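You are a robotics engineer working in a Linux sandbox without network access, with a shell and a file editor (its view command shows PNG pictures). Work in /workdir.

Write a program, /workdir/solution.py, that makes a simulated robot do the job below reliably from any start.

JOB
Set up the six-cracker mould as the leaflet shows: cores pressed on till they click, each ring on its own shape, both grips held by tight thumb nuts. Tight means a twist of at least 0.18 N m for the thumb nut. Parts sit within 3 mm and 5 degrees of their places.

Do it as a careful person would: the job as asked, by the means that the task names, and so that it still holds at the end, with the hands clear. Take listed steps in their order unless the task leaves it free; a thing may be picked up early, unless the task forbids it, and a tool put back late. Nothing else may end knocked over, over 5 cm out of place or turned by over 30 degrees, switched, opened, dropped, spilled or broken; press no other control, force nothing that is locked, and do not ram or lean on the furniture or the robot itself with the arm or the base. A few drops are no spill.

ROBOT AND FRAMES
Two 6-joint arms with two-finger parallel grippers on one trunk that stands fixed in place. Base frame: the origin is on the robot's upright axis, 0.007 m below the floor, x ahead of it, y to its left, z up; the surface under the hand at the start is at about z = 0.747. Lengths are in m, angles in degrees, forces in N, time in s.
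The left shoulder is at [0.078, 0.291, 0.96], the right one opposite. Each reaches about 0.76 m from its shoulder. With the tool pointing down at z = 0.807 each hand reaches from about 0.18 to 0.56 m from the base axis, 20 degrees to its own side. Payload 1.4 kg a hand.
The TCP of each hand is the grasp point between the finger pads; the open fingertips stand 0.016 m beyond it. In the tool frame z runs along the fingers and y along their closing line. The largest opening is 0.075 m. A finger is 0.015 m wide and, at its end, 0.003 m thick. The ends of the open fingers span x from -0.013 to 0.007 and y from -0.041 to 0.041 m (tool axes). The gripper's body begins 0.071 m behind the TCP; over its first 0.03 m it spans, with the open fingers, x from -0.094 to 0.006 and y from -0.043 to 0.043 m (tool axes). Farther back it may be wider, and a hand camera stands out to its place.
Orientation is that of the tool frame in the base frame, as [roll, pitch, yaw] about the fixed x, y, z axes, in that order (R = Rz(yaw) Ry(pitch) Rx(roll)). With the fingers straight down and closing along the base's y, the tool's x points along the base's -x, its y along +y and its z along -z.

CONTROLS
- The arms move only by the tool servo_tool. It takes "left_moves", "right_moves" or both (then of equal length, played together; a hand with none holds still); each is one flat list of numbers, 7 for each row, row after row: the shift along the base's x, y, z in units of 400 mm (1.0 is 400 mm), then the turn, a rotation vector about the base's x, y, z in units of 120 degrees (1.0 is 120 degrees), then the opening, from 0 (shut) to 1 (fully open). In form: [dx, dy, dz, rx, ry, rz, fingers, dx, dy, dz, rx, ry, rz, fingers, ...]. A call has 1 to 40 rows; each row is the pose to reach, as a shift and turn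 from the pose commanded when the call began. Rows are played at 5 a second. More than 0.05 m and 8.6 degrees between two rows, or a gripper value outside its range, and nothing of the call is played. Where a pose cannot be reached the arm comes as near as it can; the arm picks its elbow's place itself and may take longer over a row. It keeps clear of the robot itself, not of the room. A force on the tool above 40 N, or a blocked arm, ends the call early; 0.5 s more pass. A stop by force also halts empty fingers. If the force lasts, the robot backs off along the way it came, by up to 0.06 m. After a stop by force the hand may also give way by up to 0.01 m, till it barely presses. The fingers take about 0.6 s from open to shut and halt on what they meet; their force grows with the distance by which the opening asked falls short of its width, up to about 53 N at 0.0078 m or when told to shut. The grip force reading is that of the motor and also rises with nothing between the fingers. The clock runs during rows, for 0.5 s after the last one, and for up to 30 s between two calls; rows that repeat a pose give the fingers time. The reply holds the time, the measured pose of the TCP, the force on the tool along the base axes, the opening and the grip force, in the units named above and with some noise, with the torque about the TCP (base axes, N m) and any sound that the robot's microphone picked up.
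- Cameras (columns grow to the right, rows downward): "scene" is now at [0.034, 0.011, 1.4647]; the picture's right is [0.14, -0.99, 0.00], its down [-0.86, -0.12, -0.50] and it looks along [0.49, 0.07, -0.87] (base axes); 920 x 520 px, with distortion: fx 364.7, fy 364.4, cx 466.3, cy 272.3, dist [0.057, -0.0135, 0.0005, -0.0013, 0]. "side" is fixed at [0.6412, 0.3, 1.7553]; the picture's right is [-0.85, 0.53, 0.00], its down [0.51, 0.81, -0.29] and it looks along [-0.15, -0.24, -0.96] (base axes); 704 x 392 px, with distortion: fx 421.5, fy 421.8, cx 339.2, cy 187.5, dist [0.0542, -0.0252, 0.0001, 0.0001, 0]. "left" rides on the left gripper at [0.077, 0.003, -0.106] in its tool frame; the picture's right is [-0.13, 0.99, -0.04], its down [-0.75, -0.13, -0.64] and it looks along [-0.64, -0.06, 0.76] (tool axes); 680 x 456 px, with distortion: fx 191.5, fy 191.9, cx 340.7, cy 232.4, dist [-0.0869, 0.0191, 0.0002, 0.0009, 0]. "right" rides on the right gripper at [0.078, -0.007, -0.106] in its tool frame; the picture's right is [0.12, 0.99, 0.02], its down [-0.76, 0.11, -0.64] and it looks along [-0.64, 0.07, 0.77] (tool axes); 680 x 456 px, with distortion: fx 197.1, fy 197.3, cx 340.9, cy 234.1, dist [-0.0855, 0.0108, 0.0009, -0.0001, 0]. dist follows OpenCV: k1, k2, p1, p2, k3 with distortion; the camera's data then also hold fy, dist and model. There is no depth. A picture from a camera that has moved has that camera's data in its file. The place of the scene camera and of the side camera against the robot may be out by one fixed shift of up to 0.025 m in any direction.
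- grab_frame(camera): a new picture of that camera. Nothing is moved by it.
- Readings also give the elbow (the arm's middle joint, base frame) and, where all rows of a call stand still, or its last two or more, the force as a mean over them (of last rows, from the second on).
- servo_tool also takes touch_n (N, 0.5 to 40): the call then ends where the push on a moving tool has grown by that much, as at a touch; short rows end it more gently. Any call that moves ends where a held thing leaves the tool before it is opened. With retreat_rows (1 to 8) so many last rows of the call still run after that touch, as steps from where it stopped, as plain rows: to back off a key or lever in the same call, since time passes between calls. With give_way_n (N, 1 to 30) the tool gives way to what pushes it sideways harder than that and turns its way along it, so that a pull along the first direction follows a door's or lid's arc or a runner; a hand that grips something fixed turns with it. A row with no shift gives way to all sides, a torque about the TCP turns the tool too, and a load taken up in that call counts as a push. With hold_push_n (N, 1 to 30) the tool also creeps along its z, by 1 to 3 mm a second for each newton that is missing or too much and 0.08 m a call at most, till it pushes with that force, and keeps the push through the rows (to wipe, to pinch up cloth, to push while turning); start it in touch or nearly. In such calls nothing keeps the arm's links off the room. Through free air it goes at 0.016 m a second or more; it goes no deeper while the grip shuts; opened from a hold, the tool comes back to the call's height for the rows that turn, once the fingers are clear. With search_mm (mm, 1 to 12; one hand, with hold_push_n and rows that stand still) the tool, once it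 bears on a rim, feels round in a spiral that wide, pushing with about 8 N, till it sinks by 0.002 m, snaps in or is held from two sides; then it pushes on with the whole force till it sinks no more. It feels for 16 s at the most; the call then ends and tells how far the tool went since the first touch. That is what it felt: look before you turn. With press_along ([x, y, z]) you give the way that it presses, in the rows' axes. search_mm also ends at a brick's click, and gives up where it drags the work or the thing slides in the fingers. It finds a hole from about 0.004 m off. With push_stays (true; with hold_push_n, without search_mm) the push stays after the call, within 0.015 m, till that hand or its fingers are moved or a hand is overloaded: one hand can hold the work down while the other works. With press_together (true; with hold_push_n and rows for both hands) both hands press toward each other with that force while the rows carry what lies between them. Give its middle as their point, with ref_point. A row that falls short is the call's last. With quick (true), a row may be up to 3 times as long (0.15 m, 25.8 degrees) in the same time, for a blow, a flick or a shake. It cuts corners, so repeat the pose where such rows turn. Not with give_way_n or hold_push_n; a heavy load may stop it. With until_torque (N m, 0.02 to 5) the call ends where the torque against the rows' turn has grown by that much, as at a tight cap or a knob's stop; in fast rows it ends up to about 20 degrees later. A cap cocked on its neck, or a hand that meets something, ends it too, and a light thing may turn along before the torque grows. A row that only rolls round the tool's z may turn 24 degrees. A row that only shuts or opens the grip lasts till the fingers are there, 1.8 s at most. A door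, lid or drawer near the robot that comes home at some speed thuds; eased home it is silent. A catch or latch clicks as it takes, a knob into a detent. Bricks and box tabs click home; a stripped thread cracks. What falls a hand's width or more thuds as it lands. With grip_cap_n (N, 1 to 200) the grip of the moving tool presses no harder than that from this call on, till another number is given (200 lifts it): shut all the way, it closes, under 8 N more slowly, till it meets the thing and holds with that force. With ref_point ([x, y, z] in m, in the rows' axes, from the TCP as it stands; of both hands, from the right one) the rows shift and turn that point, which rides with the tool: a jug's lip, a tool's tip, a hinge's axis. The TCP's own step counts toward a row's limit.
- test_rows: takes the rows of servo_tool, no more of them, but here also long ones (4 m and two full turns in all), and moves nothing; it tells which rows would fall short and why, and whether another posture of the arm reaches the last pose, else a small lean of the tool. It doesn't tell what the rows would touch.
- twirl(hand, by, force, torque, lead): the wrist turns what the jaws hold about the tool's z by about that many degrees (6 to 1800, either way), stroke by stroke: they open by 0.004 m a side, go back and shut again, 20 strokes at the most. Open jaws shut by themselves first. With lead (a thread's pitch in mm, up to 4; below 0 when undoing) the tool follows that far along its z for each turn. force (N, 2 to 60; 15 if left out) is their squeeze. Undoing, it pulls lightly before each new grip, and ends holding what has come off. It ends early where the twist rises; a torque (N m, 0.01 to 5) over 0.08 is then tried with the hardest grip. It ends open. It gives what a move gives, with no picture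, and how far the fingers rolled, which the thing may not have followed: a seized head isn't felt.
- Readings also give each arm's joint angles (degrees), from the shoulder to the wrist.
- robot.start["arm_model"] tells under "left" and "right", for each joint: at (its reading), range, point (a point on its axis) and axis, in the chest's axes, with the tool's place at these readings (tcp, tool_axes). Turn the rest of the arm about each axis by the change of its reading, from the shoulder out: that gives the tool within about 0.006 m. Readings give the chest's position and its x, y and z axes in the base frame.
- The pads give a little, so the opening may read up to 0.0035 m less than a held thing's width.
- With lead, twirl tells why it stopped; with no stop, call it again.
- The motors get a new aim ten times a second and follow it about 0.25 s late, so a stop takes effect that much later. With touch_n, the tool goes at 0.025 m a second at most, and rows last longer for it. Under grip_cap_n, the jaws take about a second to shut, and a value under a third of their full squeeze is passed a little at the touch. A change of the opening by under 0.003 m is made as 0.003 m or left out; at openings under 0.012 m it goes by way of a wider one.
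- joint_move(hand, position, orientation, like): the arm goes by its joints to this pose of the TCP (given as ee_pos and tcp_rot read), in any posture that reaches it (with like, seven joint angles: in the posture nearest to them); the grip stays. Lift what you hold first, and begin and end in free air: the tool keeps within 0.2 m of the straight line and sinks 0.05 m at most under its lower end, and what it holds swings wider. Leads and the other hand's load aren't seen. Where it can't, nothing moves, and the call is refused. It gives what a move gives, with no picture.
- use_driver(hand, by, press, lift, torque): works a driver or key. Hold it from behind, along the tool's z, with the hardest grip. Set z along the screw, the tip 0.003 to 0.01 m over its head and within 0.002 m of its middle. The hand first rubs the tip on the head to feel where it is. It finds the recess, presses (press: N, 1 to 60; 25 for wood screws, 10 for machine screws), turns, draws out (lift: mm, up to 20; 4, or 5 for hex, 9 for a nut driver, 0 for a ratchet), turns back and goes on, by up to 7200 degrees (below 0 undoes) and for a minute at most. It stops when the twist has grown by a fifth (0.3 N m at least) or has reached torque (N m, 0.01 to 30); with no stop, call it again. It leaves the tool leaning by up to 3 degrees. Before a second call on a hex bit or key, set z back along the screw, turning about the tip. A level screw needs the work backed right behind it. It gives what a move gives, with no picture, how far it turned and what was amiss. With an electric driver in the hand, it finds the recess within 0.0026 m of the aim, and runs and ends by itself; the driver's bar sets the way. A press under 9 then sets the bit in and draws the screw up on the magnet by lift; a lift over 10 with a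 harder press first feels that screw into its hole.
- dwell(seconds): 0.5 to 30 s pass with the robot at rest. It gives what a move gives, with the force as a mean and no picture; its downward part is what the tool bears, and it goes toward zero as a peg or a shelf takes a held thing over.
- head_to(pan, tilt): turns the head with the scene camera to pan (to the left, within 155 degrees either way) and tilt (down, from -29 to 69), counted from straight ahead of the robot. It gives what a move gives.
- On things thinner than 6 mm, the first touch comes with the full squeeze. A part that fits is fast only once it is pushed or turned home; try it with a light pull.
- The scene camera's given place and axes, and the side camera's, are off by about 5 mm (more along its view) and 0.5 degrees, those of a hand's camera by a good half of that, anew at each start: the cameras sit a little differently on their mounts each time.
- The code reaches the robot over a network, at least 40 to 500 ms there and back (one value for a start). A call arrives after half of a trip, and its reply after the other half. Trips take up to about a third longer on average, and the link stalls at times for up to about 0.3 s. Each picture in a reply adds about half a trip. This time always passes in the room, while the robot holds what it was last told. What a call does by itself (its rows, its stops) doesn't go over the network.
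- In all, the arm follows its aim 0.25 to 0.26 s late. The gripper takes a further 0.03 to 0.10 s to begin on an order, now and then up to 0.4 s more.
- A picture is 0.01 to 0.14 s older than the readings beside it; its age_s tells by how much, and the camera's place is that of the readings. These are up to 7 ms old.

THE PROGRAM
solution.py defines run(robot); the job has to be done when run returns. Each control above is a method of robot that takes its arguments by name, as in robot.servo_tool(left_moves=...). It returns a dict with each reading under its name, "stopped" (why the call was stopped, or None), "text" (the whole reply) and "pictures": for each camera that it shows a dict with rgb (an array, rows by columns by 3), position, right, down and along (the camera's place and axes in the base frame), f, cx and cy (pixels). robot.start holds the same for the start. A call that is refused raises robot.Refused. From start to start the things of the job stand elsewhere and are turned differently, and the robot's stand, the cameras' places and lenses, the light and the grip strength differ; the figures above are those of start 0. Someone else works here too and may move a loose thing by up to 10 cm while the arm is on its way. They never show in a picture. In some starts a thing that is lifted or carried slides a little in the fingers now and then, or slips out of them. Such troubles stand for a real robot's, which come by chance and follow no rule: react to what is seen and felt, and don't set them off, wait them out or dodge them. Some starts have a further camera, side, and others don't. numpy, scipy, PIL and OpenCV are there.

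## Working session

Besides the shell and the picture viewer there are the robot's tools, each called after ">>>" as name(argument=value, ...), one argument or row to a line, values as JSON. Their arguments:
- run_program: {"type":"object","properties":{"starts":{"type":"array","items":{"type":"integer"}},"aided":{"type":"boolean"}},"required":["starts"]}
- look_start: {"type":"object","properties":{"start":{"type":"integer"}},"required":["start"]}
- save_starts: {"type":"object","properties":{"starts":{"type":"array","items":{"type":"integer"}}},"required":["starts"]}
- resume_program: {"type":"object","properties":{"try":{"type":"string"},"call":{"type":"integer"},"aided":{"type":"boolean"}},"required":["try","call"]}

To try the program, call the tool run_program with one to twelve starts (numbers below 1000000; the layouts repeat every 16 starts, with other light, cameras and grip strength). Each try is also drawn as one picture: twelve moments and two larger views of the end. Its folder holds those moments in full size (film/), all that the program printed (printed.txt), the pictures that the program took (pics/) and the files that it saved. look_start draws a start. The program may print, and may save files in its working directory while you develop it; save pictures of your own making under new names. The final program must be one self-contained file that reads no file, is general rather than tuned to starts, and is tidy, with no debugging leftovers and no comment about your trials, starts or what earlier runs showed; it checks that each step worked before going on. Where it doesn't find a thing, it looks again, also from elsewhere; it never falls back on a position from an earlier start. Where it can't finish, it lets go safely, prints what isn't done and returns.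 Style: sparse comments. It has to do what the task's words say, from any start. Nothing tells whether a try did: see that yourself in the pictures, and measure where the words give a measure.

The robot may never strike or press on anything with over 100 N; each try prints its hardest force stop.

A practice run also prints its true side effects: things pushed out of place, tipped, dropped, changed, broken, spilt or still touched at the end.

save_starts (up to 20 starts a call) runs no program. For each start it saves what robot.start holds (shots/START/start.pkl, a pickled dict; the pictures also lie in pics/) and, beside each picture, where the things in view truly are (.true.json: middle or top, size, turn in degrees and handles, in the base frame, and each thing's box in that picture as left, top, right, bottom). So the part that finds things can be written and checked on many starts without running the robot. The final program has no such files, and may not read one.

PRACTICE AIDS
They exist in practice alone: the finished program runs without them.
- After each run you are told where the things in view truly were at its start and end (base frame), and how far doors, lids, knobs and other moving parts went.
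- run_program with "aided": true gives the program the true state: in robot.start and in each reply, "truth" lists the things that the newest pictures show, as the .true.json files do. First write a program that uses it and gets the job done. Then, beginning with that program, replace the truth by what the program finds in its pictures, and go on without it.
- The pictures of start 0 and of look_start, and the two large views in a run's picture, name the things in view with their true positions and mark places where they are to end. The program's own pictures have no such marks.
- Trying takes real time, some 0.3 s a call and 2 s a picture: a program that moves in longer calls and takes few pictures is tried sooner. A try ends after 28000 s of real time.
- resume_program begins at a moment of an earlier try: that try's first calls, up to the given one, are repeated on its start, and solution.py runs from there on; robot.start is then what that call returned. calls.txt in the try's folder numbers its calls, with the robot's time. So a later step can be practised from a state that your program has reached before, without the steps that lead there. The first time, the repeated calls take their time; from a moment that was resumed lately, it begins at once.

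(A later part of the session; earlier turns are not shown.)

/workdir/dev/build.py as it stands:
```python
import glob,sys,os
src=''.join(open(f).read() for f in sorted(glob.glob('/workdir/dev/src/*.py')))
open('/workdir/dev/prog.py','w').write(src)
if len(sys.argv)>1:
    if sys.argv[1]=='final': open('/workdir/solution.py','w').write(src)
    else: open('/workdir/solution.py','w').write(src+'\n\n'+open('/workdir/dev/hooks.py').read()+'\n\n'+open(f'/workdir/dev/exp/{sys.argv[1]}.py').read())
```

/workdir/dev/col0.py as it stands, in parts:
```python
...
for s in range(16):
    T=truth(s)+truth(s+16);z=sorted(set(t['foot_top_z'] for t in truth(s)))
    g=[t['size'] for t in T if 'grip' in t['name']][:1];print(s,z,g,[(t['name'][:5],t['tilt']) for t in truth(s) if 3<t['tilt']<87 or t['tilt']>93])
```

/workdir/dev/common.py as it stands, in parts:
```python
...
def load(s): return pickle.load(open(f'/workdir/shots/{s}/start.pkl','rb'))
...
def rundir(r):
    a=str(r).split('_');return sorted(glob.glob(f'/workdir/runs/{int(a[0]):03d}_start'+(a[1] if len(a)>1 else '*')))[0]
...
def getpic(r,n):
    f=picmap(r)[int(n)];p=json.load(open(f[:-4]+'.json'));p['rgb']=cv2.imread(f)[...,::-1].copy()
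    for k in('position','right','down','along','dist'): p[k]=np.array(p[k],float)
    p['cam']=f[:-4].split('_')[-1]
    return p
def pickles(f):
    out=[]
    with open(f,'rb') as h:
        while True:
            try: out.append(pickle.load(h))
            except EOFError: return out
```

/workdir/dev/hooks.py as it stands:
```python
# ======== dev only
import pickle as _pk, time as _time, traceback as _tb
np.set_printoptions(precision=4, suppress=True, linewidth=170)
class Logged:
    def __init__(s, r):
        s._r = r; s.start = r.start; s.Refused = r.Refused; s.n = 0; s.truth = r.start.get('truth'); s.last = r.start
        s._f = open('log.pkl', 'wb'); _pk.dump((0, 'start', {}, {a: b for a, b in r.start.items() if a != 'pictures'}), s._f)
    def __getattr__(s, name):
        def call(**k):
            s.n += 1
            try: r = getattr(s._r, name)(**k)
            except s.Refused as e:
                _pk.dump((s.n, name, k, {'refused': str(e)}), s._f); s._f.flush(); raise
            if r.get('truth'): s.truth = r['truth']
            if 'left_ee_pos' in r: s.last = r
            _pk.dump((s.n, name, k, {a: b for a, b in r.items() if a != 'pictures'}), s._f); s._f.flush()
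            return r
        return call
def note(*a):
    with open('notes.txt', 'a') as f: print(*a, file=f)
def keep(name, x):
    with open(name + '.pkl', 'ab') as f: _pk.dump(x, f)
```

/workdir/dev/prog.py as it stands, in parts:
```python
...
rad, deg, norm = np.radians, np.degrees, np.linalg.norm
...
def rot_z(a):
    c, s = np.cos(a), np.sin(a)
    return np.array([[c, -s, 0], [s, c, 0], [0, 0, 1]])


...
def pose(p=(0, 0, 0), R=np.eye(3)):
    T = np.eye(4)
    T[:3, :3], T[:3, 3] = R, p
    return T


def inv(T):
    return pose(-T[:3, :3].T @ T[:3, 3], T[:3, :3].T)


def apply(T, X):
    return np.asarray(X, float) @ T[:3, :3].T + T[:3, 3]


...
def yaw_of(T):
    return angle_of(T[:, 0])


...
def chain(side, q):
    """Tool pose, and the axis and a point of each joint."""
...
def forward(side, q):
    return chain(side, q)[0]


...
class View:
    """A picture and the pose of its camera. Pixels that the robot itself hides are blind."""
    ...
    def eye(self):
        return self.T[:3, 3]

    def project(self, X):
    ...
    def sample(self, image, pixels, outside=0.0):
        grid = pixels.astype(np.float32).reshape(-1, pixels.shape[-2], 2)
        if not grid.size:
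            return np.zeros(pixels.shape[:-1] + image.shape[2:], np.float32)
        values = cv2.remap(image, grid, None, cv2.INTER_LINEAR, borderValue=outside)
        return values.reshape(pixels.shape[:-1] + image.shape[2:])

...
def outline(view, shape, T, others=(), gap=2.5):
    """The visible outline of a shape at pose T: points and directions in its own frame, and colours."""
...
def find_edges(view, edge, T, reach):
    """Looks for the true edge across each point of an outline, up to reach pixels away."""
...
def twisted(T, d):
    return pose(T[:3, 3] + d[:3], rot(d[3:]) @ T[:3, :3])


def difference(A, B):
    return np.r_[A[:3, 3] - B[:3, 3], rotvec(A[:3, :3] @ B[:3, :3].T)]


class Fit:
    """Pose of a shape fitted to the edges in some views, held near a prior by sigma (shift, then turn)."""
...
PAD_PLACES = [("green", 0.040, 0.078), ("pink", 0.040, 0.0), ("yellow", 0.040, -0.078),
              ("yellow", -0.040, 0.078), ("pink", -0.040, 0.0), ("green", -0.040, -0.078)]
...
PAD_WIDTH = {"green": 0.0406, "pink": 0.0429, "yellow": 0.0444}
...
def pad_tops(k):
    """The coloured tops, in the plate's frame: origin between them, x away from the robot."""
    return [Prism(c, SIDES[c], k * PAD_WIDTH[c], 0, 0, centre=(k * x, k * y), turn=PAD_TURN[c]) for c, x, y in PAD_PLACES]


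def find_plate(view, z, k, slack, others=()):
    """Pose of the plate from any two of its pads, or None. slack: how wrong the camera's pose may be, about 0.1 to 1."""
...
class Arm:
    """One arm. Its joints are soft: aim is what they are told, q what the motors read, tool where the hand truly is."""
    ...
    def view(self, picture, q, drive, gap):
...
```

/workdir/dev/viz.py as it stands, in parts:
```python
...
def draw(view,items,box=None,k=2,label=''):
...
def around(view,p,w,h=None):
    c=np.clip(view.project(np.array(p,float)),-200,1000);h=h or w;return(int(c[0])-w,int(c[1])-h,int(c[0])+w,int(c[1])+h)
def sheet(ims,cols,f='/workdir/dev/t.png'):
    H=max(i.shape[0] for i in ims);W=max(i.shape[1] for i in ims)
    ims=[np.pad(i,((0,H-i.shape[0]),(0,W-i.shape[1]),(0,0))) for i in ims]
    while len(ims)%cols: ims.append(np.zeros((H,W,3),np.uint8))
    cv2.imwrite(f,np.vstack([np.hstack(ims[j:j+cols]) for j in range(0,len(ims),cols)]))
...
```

```bash
cd /workdir
cat > dev/data.py <<'E'
from viz import *
RUNS=['8_0']+[f'9_{s}' for s in(2,3,4,5,8,9,11,12,13,14,17,31)]
class Fake:
    def __init__(s,run): s.start=pickles(rundir(run)+'/log.pkl')[0][3]
def dataset(run):
    M=pickles(rundir(run)+'/meta.pkl');r=Fake(run);arms={n:P.Arm(r,n) for n in('left','right')}
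    D={'arms':arms,'scene':getpic(run,M[0][1]),'truth':M[0][2],'cal':[],'thing':[]}
    for m in M[1:]:
        a=arms[m[2]];shot=(getpic(run,m[1]),m[3],np.clip((m[4]-m[3])/np.radians(.1),-1,1),m[5])
        if m[0]=='cal':
            a.mount=m[6];D['cal'].append((a,shot,m[4]))
        else: D['thing'].append((a,shot,m[6],m[7]))
    D['k']=np.mean([t['size'][0] for t in D['truth'] if 'grip' in t['name']])/.13
    return D
E
cat > dev/c1.py <<'E'
from data import *
import time
def tips(arm,shots):
    lum=np.percentile([s[0]['rgb'][150:270,240:450,1] for s in shots],70,axis=0).astype(np.float32)
    v=arm.view(*shots[0]);out=[]
    for side in(-1,1):
        a,b=v.project(P.apply(v.tool,[(0.004,side*(shots[0][3]/2+.0012),0.0125),(0,side*(shots[0][3]/2+.005),-0.02)]))-[240,150]
        d=(a-b)/np.linalg.norm(a-b);n=np.array([-d[1],d[0]])
        s=np.arange(-22,16,.2);t=np.arange(-20,20,.2);U=a+s[:,None,None]*d+t[None,:,None]*n
        I=v.sample(lum,U);dark=np.percentile(I[:40],15);bright=np.median(I[-50:])
        m=I<(dark+bright)/2
        c,l,st,_=cv2.connectedComponentsWithStats(m.astype(np.uint8));m=l==np.bincount(l[0][l[0]>0]).argmax()
        i=np.nonzero(m.any(1))[0].max();w=m[i-15:i+1]
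        out.append(a+s[i]*d+n*(w*t).sum()/w.sum()+[240,150])
    return np.array(out),lum
if __name__=='__main__':
  ims=[];R={}
  for run in RUNS:
    D=dataset(run);rec=[];t0=time.time()
    for a,shot,aim in D['cal']:
        v=a.view(*shot);v.blind[:]=0;f=P.find_plate(v,0.775,1,1)
        if f:
            f=P.Fit([v],P.pad_tops(1),f.T,[1]*6,reaches=(2,2))
            v2=a.view(*shot)
            rec.append((a.name,shot[1],shot[2],aim,P.inv(v.T)@f.T,v.T[:3,:3],f.information,f.count,f.share))
    T={}
    for a in D['arms'].values():
        sh=[s for b,s,_ in D['cal'] if b is a]
        if sh:
            u,lum=tips(a,sh);T[a.name]=u;im=cv2.resize(np.dstack([lum]*3).astype(np.uint8),None,fx=1.5,fy=1.5)
            for x in u: cv2.circle(im,tuple(((x-[240,150]+.5)*1.5-.5).round().astype(int)),1,(0,0,255),-1)
            ims.append(im)
    R[run]=(rec,T);print(run,len(rec),len(D['cal']),[r[7] for r in rec],round(time.time()-t0,1))
  pickle.dump(R,open('dev/c1.pkl','wb'));sheet(ims,5)
E
python3 dev/c1.py
```

```text
8_0 23 24 [193, 215, 127, 117, 76, 119, 116, 153, 236, 135, 189, 183, 217, 112, 109, 65, 116, 106, 145, 208, 128, 64, 174] 2.0
9_2 12 12 [188, 217, 205, 195, 107, 205, 215, 211, 301, 300, 170, 287] 1.1
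9_3 24 24 [144, 223, 118, 112, 90, 104, 111, 169, 239, 153, 78, 216, 126, 183, 99, 111, 38, 91, 104, 117, 154, 72, 85, 150] 2.0
9_4 24 24 [167, 161, 245, 234, 147, 231, 213, 296, 311, 242, 177, 308, 219, 257, 134, 124, 85, 140, 131, 173, 249, 161, 88, 203] 2.1
9_5 24 24 [130, 158, 96, 105, 70, 93, 105, 117, 138, 86, 71, 125, 116, 148, 92, 95, 56, 94, 99, 107, 123, 82, 54, 110] 1.9
9_8 21 24 [109, 122, 89, 91, 77, 93, 85, 89, 77, 78, 149, 224, 126, 120, 94, 104, 93, 128, 178, 108, 184] 1.9
9_9 24 24 [141, 186, 115, 111, 64, 97, 79, 128, 146, 79, 59, 161, 179, 213, 147, 131, 118, 122, 101, 151, 189, 118, 69, 205] 1.9
9_11 23 24 [157, 220, 105, 103, 80, 104, 96, 135, 201, 129, 82, 185, 114, 140, 85, 84, 86, 89, 93, 117, 58, 64, 100] 1.7
9_12 23 24 [106, 144, 90, 88, 85, 96, 110, 120, 59, 57, 105, 180, 225, 136, 137, 96, 118, 105, 151, 209, 124, 70, 196] 1.7
9_13 22 24 [84, 137, 69, 100, 82, 76, 97, 92, 105, 100, 268, 289, 193, 201, 104, 162, 183, 243, 316, 189, 164, 284] 1.7
9_14 24 24 [181, 262, 124, 135, 93, 122, 120, 159, 211, 149, 93, 201, 135, 170, 118, 111, 98, 101, 98, 111, 147, 96, 56, 141] 2.0
9_17 22 24 [136, 181, 99, 115, 68, 97, 98, 127, 156, 100, 142, 97, 143, 87, 90, 87, 100, 100, 126, 70, 65, 122] 1.7
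9_31 22 24 [65, 136, 74, 80, 54, 86, 92, 108, 112, 85, 56, 108, 121, 148, 87, 80, 80, 87, 110, 120, 67, 113] 1.7
```

View /workdir/dev/t.png

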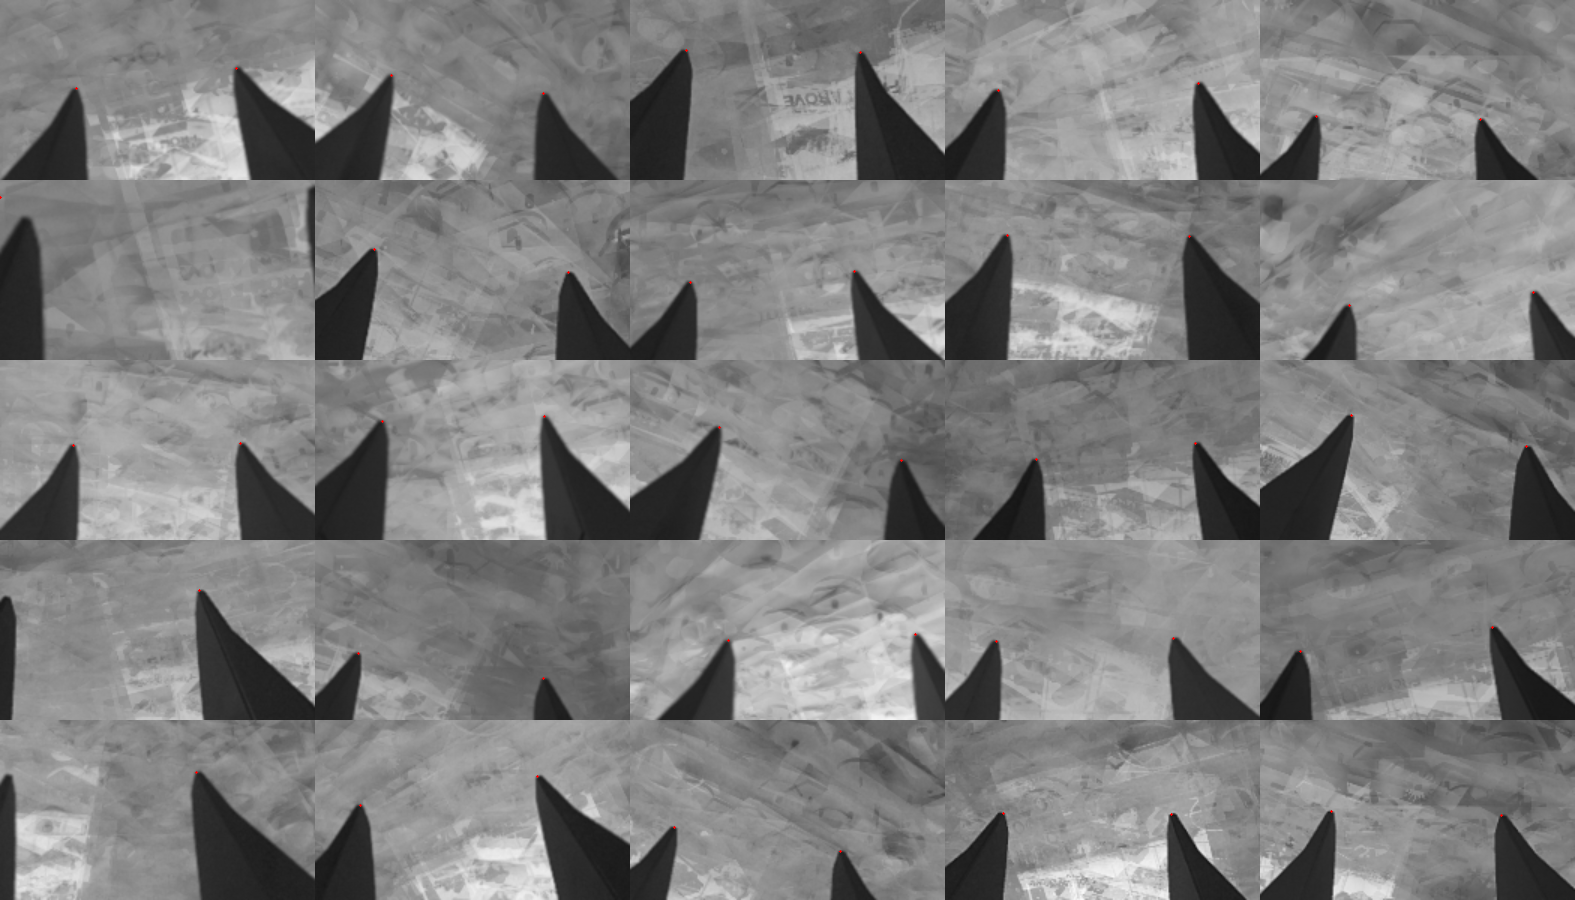

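```bash
cd /workdir; sed -i "s/s\[0\]\['rgb'\]\[150:270,240:450,1\]/s[0]['rgb'][...,1]/; s/-\[240,150\]//g; s/+\[240,150\]//" dev/c1.py; python3 dev/c1.py >/dev/null; cat > dev/c2.py <<'E'
from data import *
from scipy.linalg import block_diag
from scipy.optimize import least_squares
R=pickle.load(open('dev/c1.pkl','rb'))
def grav(side,q):
    T,A,Pt=P.chain(side,q)
    M=[(1.0,(Pt[1]+Pt[2])/2,1),(1.0,(Pt[2]+Pt[3])/2,2),(0.4,Pt[3]*.3+Pt[4]*.7,3),(0.8,P.apply(T,[-0.035,0,-0.10]),5)]
    return np.array([sum(np.dot(A[j],np.cross(c-Pt[j],[0,0,-9.81*m])) for m,c,k in M if j<=k) for j in range(6)])
def whiten(M,Rc,I):
    B=block_diag(Rc,Rc);C=np.linalg.inv(B.T@I@B*6+1e-3*np.eye(6))
    A=np.eye(6);A[:3,3:]=-np.cross(np.eye(3),M[:3,3]-[0,0,0.0])
    C+=A@np.diag([.0005]*3+[.002]*3)**2@A.T
    return np.linalg.inv(np.linalg.cholesky(C))
import sys
TIP=np.array([0.0046,0.0386,0.0125])
def solve(run,lash,flex,tipw,verbose=False):
    D=dataset(run);rec,tips=R[run];names=list(tips)
    W=[whiten(r[4],r[5],r[6]) for r in rec];G=[grav(D['arms'][r[0]].side,r[1]) for r in rec]
    V={n:P.View([s for b,s,_ in D['cal'] if b.name==n][0][0],np.eye(4),None) for n in names}
    def res(x,show=False):
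        plate=P.pose(x[:3],P.rot_z(x[3]));out=[];raw=[];pr=[]
        mounts={n:P.twisted(D['arms'][n].mount,x[5+24*i+6:][:6]) for i,n in enumerate(names)}
        for r,w,g in zip(rec,W,G):
            y=x[5+24*names.index(r[0]):][:24].reshape(4,6);a=D['arms'][r[0]]
            cam=P.forward(a.side,r[1]+y[0]-y[2]*r[2]+y[3]*g)@mounts[r[0]]
            e=P.difference(P.inv(cam)@plate,P.pose(r[4][:3,3]*x[4],r[4][:3,:3]));out.append(w@e);raw.append(e)
        for i,n in enumerate(names):
            y=x[5+24*i:][:24].reshape(4,6);V[n].T=mounts[n]
            pr+=[y[0]/.06,y[1]/[.003,.003,.003,.006,.006,.006],y[2]/lash,y[3]/flex,tipw*(V[n].project(TIP*[[1,-1,1],[1,1,1]])-tips[n]).ravel()]
        if show: return np.array(out),np.array(raw),mounts,V
        return np.concatenate(out+pr)
    r0=rec[0];a=D['arms'][r0[0]];T0=P.forward(a.side,r0[1])@a.mount@r0[4]
    r=least_squares(res,np.r_[T0[:3,3],P.yaw_of(T0),1,np.zeros(24*len(names))],x_scale='jac',loss='soft_l1',f_scale=2,max_nfev=12);x=r.x
    o,raw,m,V=res(x,True)
    zb=max(set(t['foot_top_z'][0] for t in D['truth']),key=[t['foot_top_z'][0] for t in D['truth']].count)
    print(run,'k %.4f true %.4f'%(x[4],D['k']),'plate',x[:3],'h/k %.1f'%((x[2]-zb)/D['k']*1e3),'chi',o.std().round(2),'max',abs(o).max().round(1),'mm',np.median(abs(raw[:,:3]),0).round(4)*1e3)
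    out=[]
    for i,n in enumerate(names):
        y=x[5+24*i:][:24].reshape(4,6);v=V[n];u=(tips[n]-v.middle)/v.focal
        d=np.c_[cv2.undistortPoints(u[:,None],np.eye(3),v.dist)[:,0],[1,1]]@v.T[:3,:3].T
        # tips: common x,z ; y=+-h
        A=np.zeros((6,4));A[:3,0]=d[0];A[3:,1]=d[1];A[[0,3],2]=-1;A[[2,5],3]=-1
        s=np.linalg.lstsq(A,np.r_[[0,-TIP[1],0]-v.eye,[0,TIP[1],0]-v.eye],rcond=None)
        mid=v.eye+(d[0]*s[0][0]+d[1]*s[0][1])/2
        out.append(np.r_[np.degrees(y[0]),y[1,:3]*1e3,np.degrees(y[1,3:]),np.degrees(y[2]),np.degrees(y[3]),mid*1e3,D['arms'][n].mount[:3,3]*1e3,v.focal[0]])
    return out
if __name__=='__main__':
    np.set_printoptions(precision=2)
    O=np.array(sum([solve(run,.003,.004,0) for run in RUNS],[]))
    for nm,a,b in(('off',0,6),('mount',6,12),('lash',12,18),('flex',18,24),('tip',24,27),('campos',27,31)): print(nm,O[:,a:b].mean(0),O[:,a:b].std(0))
    print(O[:,27:31].min(0),O[:,27:31].max(0))
E
time python3 dev/c2.py
```

```text
8_0 k 0.9745 true 0.9615 plate [0.53 0.02 0.77] h/k 13.6 chi 1.37 max 4.6 mm [0.6 0.3 0.6]
9_2 k 1.0571 true 1.0538 plate [0.47 0.44 0.77] h/k 22.1 chi 1.06 max 3.7 mm [0.2 0.3 0.2]
9_3 k 0.9683 true 0.9231 plate [0.6  0.05 0.76] h/k 9.7 chi 2.95 max 8.1 mm [1.3 1.9 2. ]
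9_4 k 0.9972 true 0.9846 plate [0.54 0.05 0.78] h/k 19.4 chi 2.58 max 9.3 mm [0.9 0.7 0.7]
9_5 k 1.0013 true 1.0077 plate [0.69 0.05 0.77] h/k 23.4 chi 2.32 max 7.1 mm [0.7 1.2 1.9]
9_8 k 0.9847 true 0.9692 plate [ 0.67 -0.15  0.78] h/k 30.6 chi 2.07 max 7.6 mm [0.9 0.9 2. ]
9_9 k 1.0671 true 1.0615 plate [ 0.64 -0.02  0.76] h/k 16.3 chi 1.83 max 7.0 mm [0.5 0.4 0.9]
9_11 k 0.9616 true 0.9538 plate [0.63 0.14 0.77] h/k 16.5 chi 1.5 max 7.5 mm [0.6 0.4 0.5]
9_12 k 0.9731 true 0.9462 plate [ 0.64 -0.13  0.76] h/k 10.2 chi 2.19 max 7.2 mm [0.8 0.9 2.3]
9_13 k 1.0249 true 1.0385 plate [ 0.54 -0.27  0.79] h/k 38.1 chi 4.0 max 16.1 mm [0.9 1.5 2.2]
9_14 k 1.0150 true 1.0154 plate [0.66 0.1  0.77] h/k 27.6 chi 1.96 max 8.0 mm [0.8 1.1 1.4]
9_17 k 0.9991 true 0.9692 plate [0.68 0.05 0.76] h/k 17.7 chi 3.94 max 16.7 mm [2.5 0.8 1.6]
9_31 k 1.0096 true 1.0077 plate [ 0.69 -0.02  0.77] h/k 10.8 chi 2.08 max 8.0 mm [0.8 0.8 1.3]
off [-0.3   0.17 -0.16  0.18 -0.1  -0.79] [0.76 0.58 0.5  1.86 1.76 2.16]
mount [-0.79 -1.16 -3.   -0.07  0.16 -0.02] [5.31 2.3  3.89 0.29 0.46 0.7 ]
lash [ 0.09 -0.01  0.02  0.01  0.07  0.02] [0.07 0.08 0.09 0.1  0.15 0.11]
flex [ 0.    0.02  0.05  0.16  0.06 -0.  ] [0.   0.03 0.09 0.41 0.15 0.01]
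tip [ 4.04 -0.97 13.66] [4.53 1.57 3.1 ]
campos [  81.2     1.08 -107.99  228.48] [ 3.21  9.2   2.14 31.21]
[  75.88  -12.8  -111.58  191.5 ] [  87.78   13.96 -104.94  360.5 ]
real	0m17.873s
user	0m26.107s
sys	0m0.300s
```

```bash
cd /workdir; cat > dev/c3.py <<'E'
import c2
from c2 import *
np.set_printoptions(precision=2)
R0=dict(R)
for run in RUNS[1:]:
    rec,tips=R0[run]
    for n in tips:
        R[run]=([r for r in rec if r[0]==n],{n:tips[n]});o=solve(run,.003,.004,0)[0];print('    ',n,'off',o[:6],'mnt',o[6:12],'f',o[30])
E
python3 dev/c3.py; python3 - <<'E'
import sys; sys.path.insert(0,'dev')
from common import *
for r in('9_13','9_17','9_3'):
    L=pickles(rundir(r)+'/log.pkl');print(L[0][3]['chest position'],L[0][3]['chest axes'],L[20][3].get('chest position'),L[21][3].get('chest axes'))
E
```

```text
9_2 k 1.0571 true 1.0538 plate [0.47 0.44 0.77] h/k 22.1 chi 1.06 max 3.7 mm [0.2 0.3 0.2]
     left off [-0.   -0.39  0.29  0.59  2.81 -2.29] mnt [-0.14  0.92  0.85 -0.12  0.09 -0.01] f 214.5
9_3 k 0.9402 true 0.9231 plate [0.59 0.05 0.77] h/k 20.8 chi 1.69 max 4.2 mm [0.6 0.5 1.3]
     left off [ 0.02  0.56 -0.7   1.39 -2.04 -0.95] mnt [ 0.08 -2.77 -5.31 -0.17  0.4   0.07] f 248.8
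9_3 k 0.9330 true 0.9231 plate [0.59 0.06 0.76] h/k 13.2 chi 1.46 max 5.6 mm [0.6 0.3 0.9]
     right off [ 0.    0.46 -0.09  2.91  1.02 -0.35] mnt [-0.43  2.8  -5.05  0.38 -0.03 -0.08] f 217.5
9_4 k 0.9917 true 0.9846 plate [0.54 0.05 0.78] h/k 21.7 chi 1.71 max 5.5 mm [0.4 0.5 0.3]
     left off [-1.28  0.05  0.19 -1.24 -4.69 -2.23] mnt [ 3.32 -0.41 -4.33  0.13 -0.33  0.04] f 360.5
9_4 k 1.0062 true 0.9846 plate [0.52 0.06 0.78] h/k 26.2 chi 2.61 max 9.2 mm [1.4 0.4 1. ]
     right off [0.51 0.3  0.27 2.28 1.45 2.01] mnt [-7.11  3.13 -2.85  0.17  0.09  1.04] f 234.5
9_5 k 1.0069 true 1.0077 plate [0.69 0.05 0.77] h/k 16.5 chi 1.58 max 6.6 mm [0.2 0.5 0.8]
     left off [ 0.    0.12 -1.05  0.35 -0.43  2.19] mnt [-0.1  -1.83 -1.19 -0.37 -0.19  0.03] f 208.3
9_5 k 1.0103 true 1.0077 plate [0.71 0.05 0.76] h/k 11.2 chi 1.14 max 4.2 mm [0.7 0.3 1.3]
     right off [ 0.    0.49 -0.11 -3.4   0.08 -0.63] mnt [-3.85  1.7  -3.8   0.08 -0.05 -0.05] f 223.9
9_8 k 0.9835 true 0.9692 plate [ 0.66 -0.16  0.76] h/k 11.3 chi 1.03 max 3.7 mm [0.5 0.4 1.1]
     left off [ 0.    1.38 -0.04  0.06 -1.13 -2.04] mnt [-0.32 -0.01 -0.97 -0.11  0.13  0.02] f 227.2
9_8 k 0.9841 true 0.9692 plate [ 0.68 -0.15  0.76] h/k 4.1 chi 1.24 max 4.6 mm [0.4 0.3 0.9]
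     right off [ 0.    2.82 -0.11 -3.24  1.46  0.42] mnt [ 1.13 -0.55 -5.24  0.43 -0.18  0.02] f 214.1
9_9 k 1.0647 true 1.0615 plate [ 0.63 -0.03  0.76] h/k 16.2 chi 1.89 max 6.6 mm [0.4 0.5 2.2]
     left off [ 0.    0.53 -1.43 -1.72 -1.07 -0.62] mnt [ 2.16 -3.28 -7.14 -0.41  0.45  0.09] f 212.7
9_9 k 1.0729 true 1.0615 plate [ 0.64 -0.02  0.75] h/k 10.2 chi 1.67 max 5.2 mm [0.6 0.3 0.8]
     right off [ 0.    1.39 -0.21 -2.8   0.19 -0.42] mnt [ 0.74 -0.32 -3.54  0.3  -0.5   0.  ] f 239.4
9_11 k 0.9684 true 0.9538 plate [0.63 0.14 0.77] h/k 17.9 chi 1.36 max 4.9 mm [0.4 0.4 0.3]
     left off [-0.05  0.27 -0.05 -0.42 -0.58  4.76] mnt [ 4.95 -0.71 -2.39 -0.34 -0.23 -0.31] f 204.6
9_11 k 0.9567 true 0.9538 plate [0.63 0.14 0.76] h/k 4.5 chi 1.38 max 6.5 mm [0.4 0.9 1. ]
     right off [ 0.    1.02 -0.03 -0.86 -0.03 -4.16] mnt [-4.7  -1.21  4.99  0.19  0.19  0.01] f 222.4
9_12 k 0.9544 true 0.9462 plate [ 0.63 -0.14  0.77] h/k 23.9 chi 1.64 max 3.9 mm [0.9 0.7 1.9]
     left off [-0.    0.61 -1.12 -1.13 -2.6  -1.62] mnt [-2.56 -0.01 -8.69  0.13 -0.    0.01] f 241.0
9_12 k 0.9652 true 0.9462 plate [ 0.64 -0.13  0.76] h/k 15.6 chi 1.62 max 5.4 mm [0.7 0.5 0.5]
     right off [-0.5   0.17 -0.2  -2.83 -1.13 -0.85] mnt [ 0.23  0.34 -3.03  0.   -0.27 -0.44] f 235.8
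9_13 k 1.0261 true 1.0385 plate [ 0.55 -0.26  0.79] h/k 34.4 chi 2.0 max 6.4 mm [1.4 0.7 1.8]
     left off [-0.14  0.04  0.21  1.85  0.29 -0.11] mnt [-7.71 -4.59 -7.07 -0.1   0.28  0.3 ] f 247.5
9_13 k 1.0549 true 1.0385 plate [ 0.55 -0.27  0.78] h/k 19.9 chi 1.12 max 3.7 mm [0.3 0.2 0.5]
     right off [-0.62  0.49  0.31  1.69 -1.6  -2.37] mnt [ 0.23 -0.8  -4.47  0.05 -0.23 -0.  ] f 225.5
9_14 k 1.0252 true 1.0154 plate [0.66 0.08 0.76] h/k 15.1 chi 1.58 max 6.7 mm [0.3 0.3 0.4]
     left off [ 0.63  0.56 -0.9  -0.75  1.01  5.23] mnt [ 6.14 -0.17 -4.44 -0.19 -0.04 -0.07] f 253.8
9_14 k 1.0167 true 1.0154 plate [0.68 0.09 0.76] h/k 18.6 chi 1.4 max 4.7 mm [1.  0.8 1.2]
     right off [-0.47 -0.38  0.35 -5.81 -1.06  1.54] mnt [-0.4   1.09 -2.38  0.2   0.12  0.01] f 236.7
9_17 k 0.9828 true 0.9692 plate [0.68 0.05 0.76] h/k 18.1 chi 1.69 max 6.3 mm [0.5 0.4 1. ]
     left off [-0.07  0.62 -0.48  0.01 -1.13 -4.57] mnt [-3.13 -1.14 -0.04 -0.33  0.32  0.6 ] f 212.8
9_17 k 0.9624 true 0.9692 plate [0.66 0.04 0.74] h/k 2.0 chi 1.11 max 3.0 mm [0.4 0.4 0.9]
     right off [ 0.99  1.42 -0.53  1.55  3.87 -2.35] mnt [ 0.44  0.37  2.48  0.08  0.06 -0.02] f 217.0
9_31 k 1.0087 true 1.0077 plate [0.7  0.01 0.78] h/k 20.5 chi 2.13 max 6.8 mm [0.6 1.  2.4]
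     left off [-0.43 -0.04 -0.54 -1.63 -0.58 -3.05] mnt [ 2.39  0.01 -2.51 -0.18  0.46  0.75] f 210.8
9_31 k 1.0086 true 1.0077 plate [0.68 0.   0.76] h/k 5.4 chi 1.84 max 7.7 mm [1.1 0.7 0.8]
     right off [-0.54  2.25 -2.04  3.78 -0.7  -4.59] mnt [-1.81  1.2   2.46  0.07 -0.06  0.38] f 214.1
[-0.0001, -0.0001, 0.96] [[1.0, 0.0, 0.0], [0.0, 1.0, 0.0], [0.0, 0.0, 1.0]] [-0.0001, -0.0001, 0.96] None
[-0.0, 0.0, 0.96] [[1.0, 0.0001, 0.0], [-0.0001, 1.0, 0.0], [0.0, 0.0, 1.0]] [-0.0, 0.0, 0.96] None
[-0.0001, -0.0, 0.9599] [[1.0, 0.0003, 0.0], [-0.0003, 1.0, 0.0], [0.0, 0.0, 1.0]] [-0.0001, -0.0, 0.9599] None
```

```bash
cd /workdir; cat > dev/c4.py <<'E'
from data import *
from scipy.optimize import least_squares
np.set_printoptions(precision=2)
CEN=np.array([p[1:]+(0,) for p in P.PAD_PLACES]);COL=np.array([list(P.SIDES).index(p[0]) for p in P.PAD_PLACES])
for run in RUNS:
  D=dataset(run)
  for name in('left','right'):
    obs=[]
    for a,shot,aim in D['cal']:
        if a.name!=name: continue
        v=a.view(*shot);f=P.find_plate(v,0.775,1,1)
        if not f or f.count<80: continue
        f=P.Fit([v],P.pad_tops(1),f.T,[1]*6,reaches=(2,2))
        X,at,n=P.find_edges(v,P.outline(v,P.pad_tops(1),f.T),f.T,2);i=np.linalg.norm(X[:,None]-CEN,axis=2).argmin(1)
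        obs.append((v,f.T,X-CEN[i],i,at,n))
    if len(obs)<5: continue
    F0,M0,D0=obs[0][0].focal,obs[0][0].middle,obs[0][0].dist
    def one(o,g,d):
        v,T,L,i,at,n=o;v.focal=F0*(1+g[5]);v.middle=M0+g[6:8];v.dist=D0+[g[8],g[9],0,0,0]
        X=CEN[i]*[1+g[0],1,1]+L*(1+g[1:4][COL[i]])[:,None]
        return ((v.project(P.apply(P.twisted(T,d),X))-at)*n).sum(1)+g[4]
    out=[]
    for free in([],[0,1,2,3,4],list(range(10))):
        g=np.zeros(10);d=np.zeros((len(obs),6))
        for it in range(5):
            rows=[];rs=[];Js=[]
            for o,dd in zip(obs,d):
                r=one(o,g,dd);w=1/np.sqrt(1+(r/.3)**2)
                Jd=np.stack([one(o,g,dd+1e-6*e)-r for e in np.eye(6)],1)/1e-6*w[:,None]
                Jg=np.stack([one(o,g+1e-6*e,dd)-r for e in np.eye(10)],1)[:,free]/1e-6*w[:,None]
                pi=np.linalg.pinv(Jd);rows.append(Jg-Jd@(pi@Jg));rs.append(r*w-Jd@(pi@(r*w)));Js.append((pi,Jg,r*w))
            dg=-np.linalg.lstsq(np.vstack(rows),np.concatenate(rs),rcond=None)[0] if free else np.zeros(0);g[free]+=dg
            for k,(pi,Jg,r) in enumerate(Js): d[k]-=pi@(r+Jg@dg)
        out.append((np.median(abs(np.concatenate(rs))),g))
    print(run,name[0],'k%.3f'%D['k'],np.array([o[0] for o in out]),'geo%',out[2][1][:4]*100,'bias %.2f'%out[2][1][4],'f%% %.2f'%(out[2][1][5]*100),out[2][1][6:8],out[2][1][8:]*100)
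E
python3 dev/c4.py
```

```text
8_0 l k0.962 [0.17 0.16 0.16] geo% [-0.38 -0.06 -0.71 -1.97] bias 0.39 f% -0.73 [-0.1  -6.23] [ 1.91 -0.64]
8_0 r k0.962 [0.2  0.16 0.16] geo% [ 0.23 -0.87  0.19 -2.64] bias 0.43 f% 1.91 [-1.28 11.74] [-0.48  0.35]
9_2 l k1.054 [0.16 0.16 0.16] geo% [ 0.09 -0.31 -0.57 -0.43] bias 0.23 f% 0.38 [-1.24  0.6 ] [ 0.41 -0.16]
9_4 l k0.985 [0.2  0.16 0.16] geo% [ 0.26  1.28  0.62 -1.6 ] bias 0.13 f% 0.62 [-3.16 -2.2 ] [ 0.38 -0.14]
9_4 r k0.985 [0.18 0.16 0.16] geo% [-0.05 -2.12 -1.16 -3.6 ] bias 0.54 f% 0.98 [-0.1   6.05] [ 0.81 -0.34]
9_5 l k1.008 [0.2  0.17 0.17] geo% [-0.87  1.93 -1.8  -5.52] bias 0.48 f% 0.04 [ 3.69 -0.96] [-1.05  4.01]
9_5 r k1.008 [0.21 0.18 0.17] geo% [-1.29 -2.2  -3.26 -9.14] bias 0.66 f% 0.24 [-8.06 20.84] [-1.84  2.17]
9_8 l k0.969 [0.22 0.16 0.16] geo% [-0.42 -0.65 -1.1  -7.44] bias 0.59 f% 1.78 [ 0.35 -2.17] [ 0.91 -0.71]
9_8 r k0.969 [0.18 0.16 0.16] geo% [-0.67 -1.72 -2.09 -5.68] bias 0.60 f% 0.16 [-2.09  9.66] [ 0.65 -0.36]
9_9 l k1.062 [0.23 0.18 0.18] geo% [-0.69  1.48  0.85 -3.34] bias 0.30 f% 0.70 [ 1.54 -8.41] [-0.13  1.32]
9_9 r k1.062 [0.21 0.17 0.17] geo% [-0.27 -1.97 -1.59 -5.46] bias 0.63 f% 1.22 [-3.82 13.41] [ 0.24 -0.52]
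9_11 l k0.954 [0.17 0.18 0.17] geo% [-0.05 -0.32 -1.03 -2.8 ] bias 0.35 f% 0.41 [ 0.18 -4.7 ] [ 1.7  -0.75]
9_11 r k0.954 [0.2  0.17 0.16] geo% [ -0.73  -2.81  -5.21 -10.61] bias 0.81 f% -0.19 [-14.3   29.78] [-5.34  6.74]
9_12 l k0.946 [0.22 0.18 0.18] geo% [-0.49  2.56 -0.23 -4.73] bias 0.42 f% 0.55 [  6.28 -14.34] [1.35 1.1 ]
9_12 r k0.946 [0.19 0.2  0.19] geo% [-0.54 -1.52 -1.74 -4.48] bias 0.55 f% 1.61 [-5.17 20.24] [ 0.27 -0.38]
9_13 l k1.038 [0.23 0.17 0.17] geo% [-0.25  1.03 -0.85 -5.25] bias 0.58 f% 2.57 [-9.15  1.93] [-1.72  1.77]
9_13 r k1.038 [0.16 0.16 0.16] geo% [ 0.16 -1.2  -0.68 -2.06] bias 0.38 f% 0.95 [-1.33  4.62] [-0.28  0.23]
9_14 l k1.015 [0.16 0.16 0.16] geo% [-0.39 -0.16 -1.4  -2.84] bias 0.49 f% -0.35 [ 0.65 -9.43] [-1.61  2.67]
9_14 r k1.015 [0.21 0.15 0.15] geo% [-0.82 -1.15 -2.95 -8.17] bias 0.63 f% -0.86 [-0.26  6.28] [-1.04  0.4 ]
9_17 r k0.969 [0.19 0.17 0.16] geo% [ -1.81  -3.85  -5.8  -10.78] bias 0.79 f% 2.18 [-13.36  20.45] [-4.27 13.23]
9_31 l k1.008 [0.21 0.19 0.19] geo% [ 0.92  0.43 -1.74 -5.52] bias 0.63 f% 2.42 [-1.01  1.43] [-2.68  8.3 ]
```

```bash
cd /workdir; cat > dev/c5.py <<'E'
from data import *
np.set_printoptions(precision=0,linewidth=200)
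ims=[]
for run in('9_5','9_11','9_17','9_4'):
  D=dataset(run)
  for j in(1,13):
    a,shot,aim=D['cal'][j];v=a.view(*shot);f=P.find_plate(v,0.775,1,1)
    c=P.apply(f.T,[-.04,0.078*(1 if j==1 else -1),0])
    ims.append(draw(v,[],around(v,c,40,26),6,run))
    if run in('9_5','9_4') and j==1:
        for col,x,y in P.PAD_PLACES[3:5]:
            u=v.project(P.apply(f.T,[x,y+P.PAD_WIDTH[col]/2,0])).round().astype(int);print(run,col);print(v.rgb[u[1],u[0]-7:u[0]+8].T)
sheet(ims,4)
E
python3 dev/c5.py
```

```text
9_5 yellow
[[221. 222. 222. 224. 224. 225. 223. 203. 158. 140. 152. 156. 158. 158. 158.]
 [202. 203. 203. 206. 206. 205. 204. 189. 151. 137. 151. 156. 158. 159. 158.]
 [ 64.  66.  66.  69.  70.  73.  84.  94.  89. 103. 131. 139. 142. 144. 142.]]
9_5 pink
[[225. 224. 223. 223. 224. 221. 211. 190. 164. 140. 120.  98.  99. 123. 147.]
 [124. 123. 122. 123. 125. 129. 132. 132. 130. 123. 113.  97.  99. 123. 147.]
 [158. 158. 157. 157. 159. 160. 155. 143. 129. 115. 102.  83.  84. 108. 132.]]Traceback (most recent call last):
  File "/workdir/dev/c5.py", line 8, in <module>
    c=P.apply(f.T,[-.04,0.078*(1 if j==1 else -1),0])
              ^^^
AttributeError: 'NoneType' object has no attribute 'T'
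```

View /workdir/dev/t.png

```text
read_image /workdir/dev/t.png failed: ret.returncode=1, ret.stderr=b'convert: the picture is 5100x3420 pixels; each side may be at most 4096\n'
```

```bash
cd /workdir; sed -i 's/    c=P.apply(f.T/    if not f: ims.append(draw(v,[],None,.7,"none"));ims.append(cv2.resize(classes(v),None,fx=.7,fy=.7));continue\n    c=P.apply(f.T/' dev/c5.py; python3 dev/c5.py | tail -8
```

```text
9_4 yellow
[[35. 35. 33. 32. 33. 34. 35. 34. 35. 36. 35. 36. 36. 35. 33.]
 [29. 29. 28. 28. 28. 29. 30. 29. 31. 31. 30. 31. 31. 30. 29.]
 [25. 25. 24. 22. 22. 24. 25. 23. 25. 25. 23. 24. 25. 23. 23.]]
9_4 pink
[[129. 127. 127. 129. 127. 128. 126. 123. 123. 120. 121. 122. 122. 122. 121.]
 [131. 130. 130. 131. 130. 130. 127. 124. 125. 122. 123. 124. 123. 123. 121.]
 [120. 119. 120. 120. 119. 120. 118. 114. 113. 112. 113. 114. 115. 114. 112.]]
```

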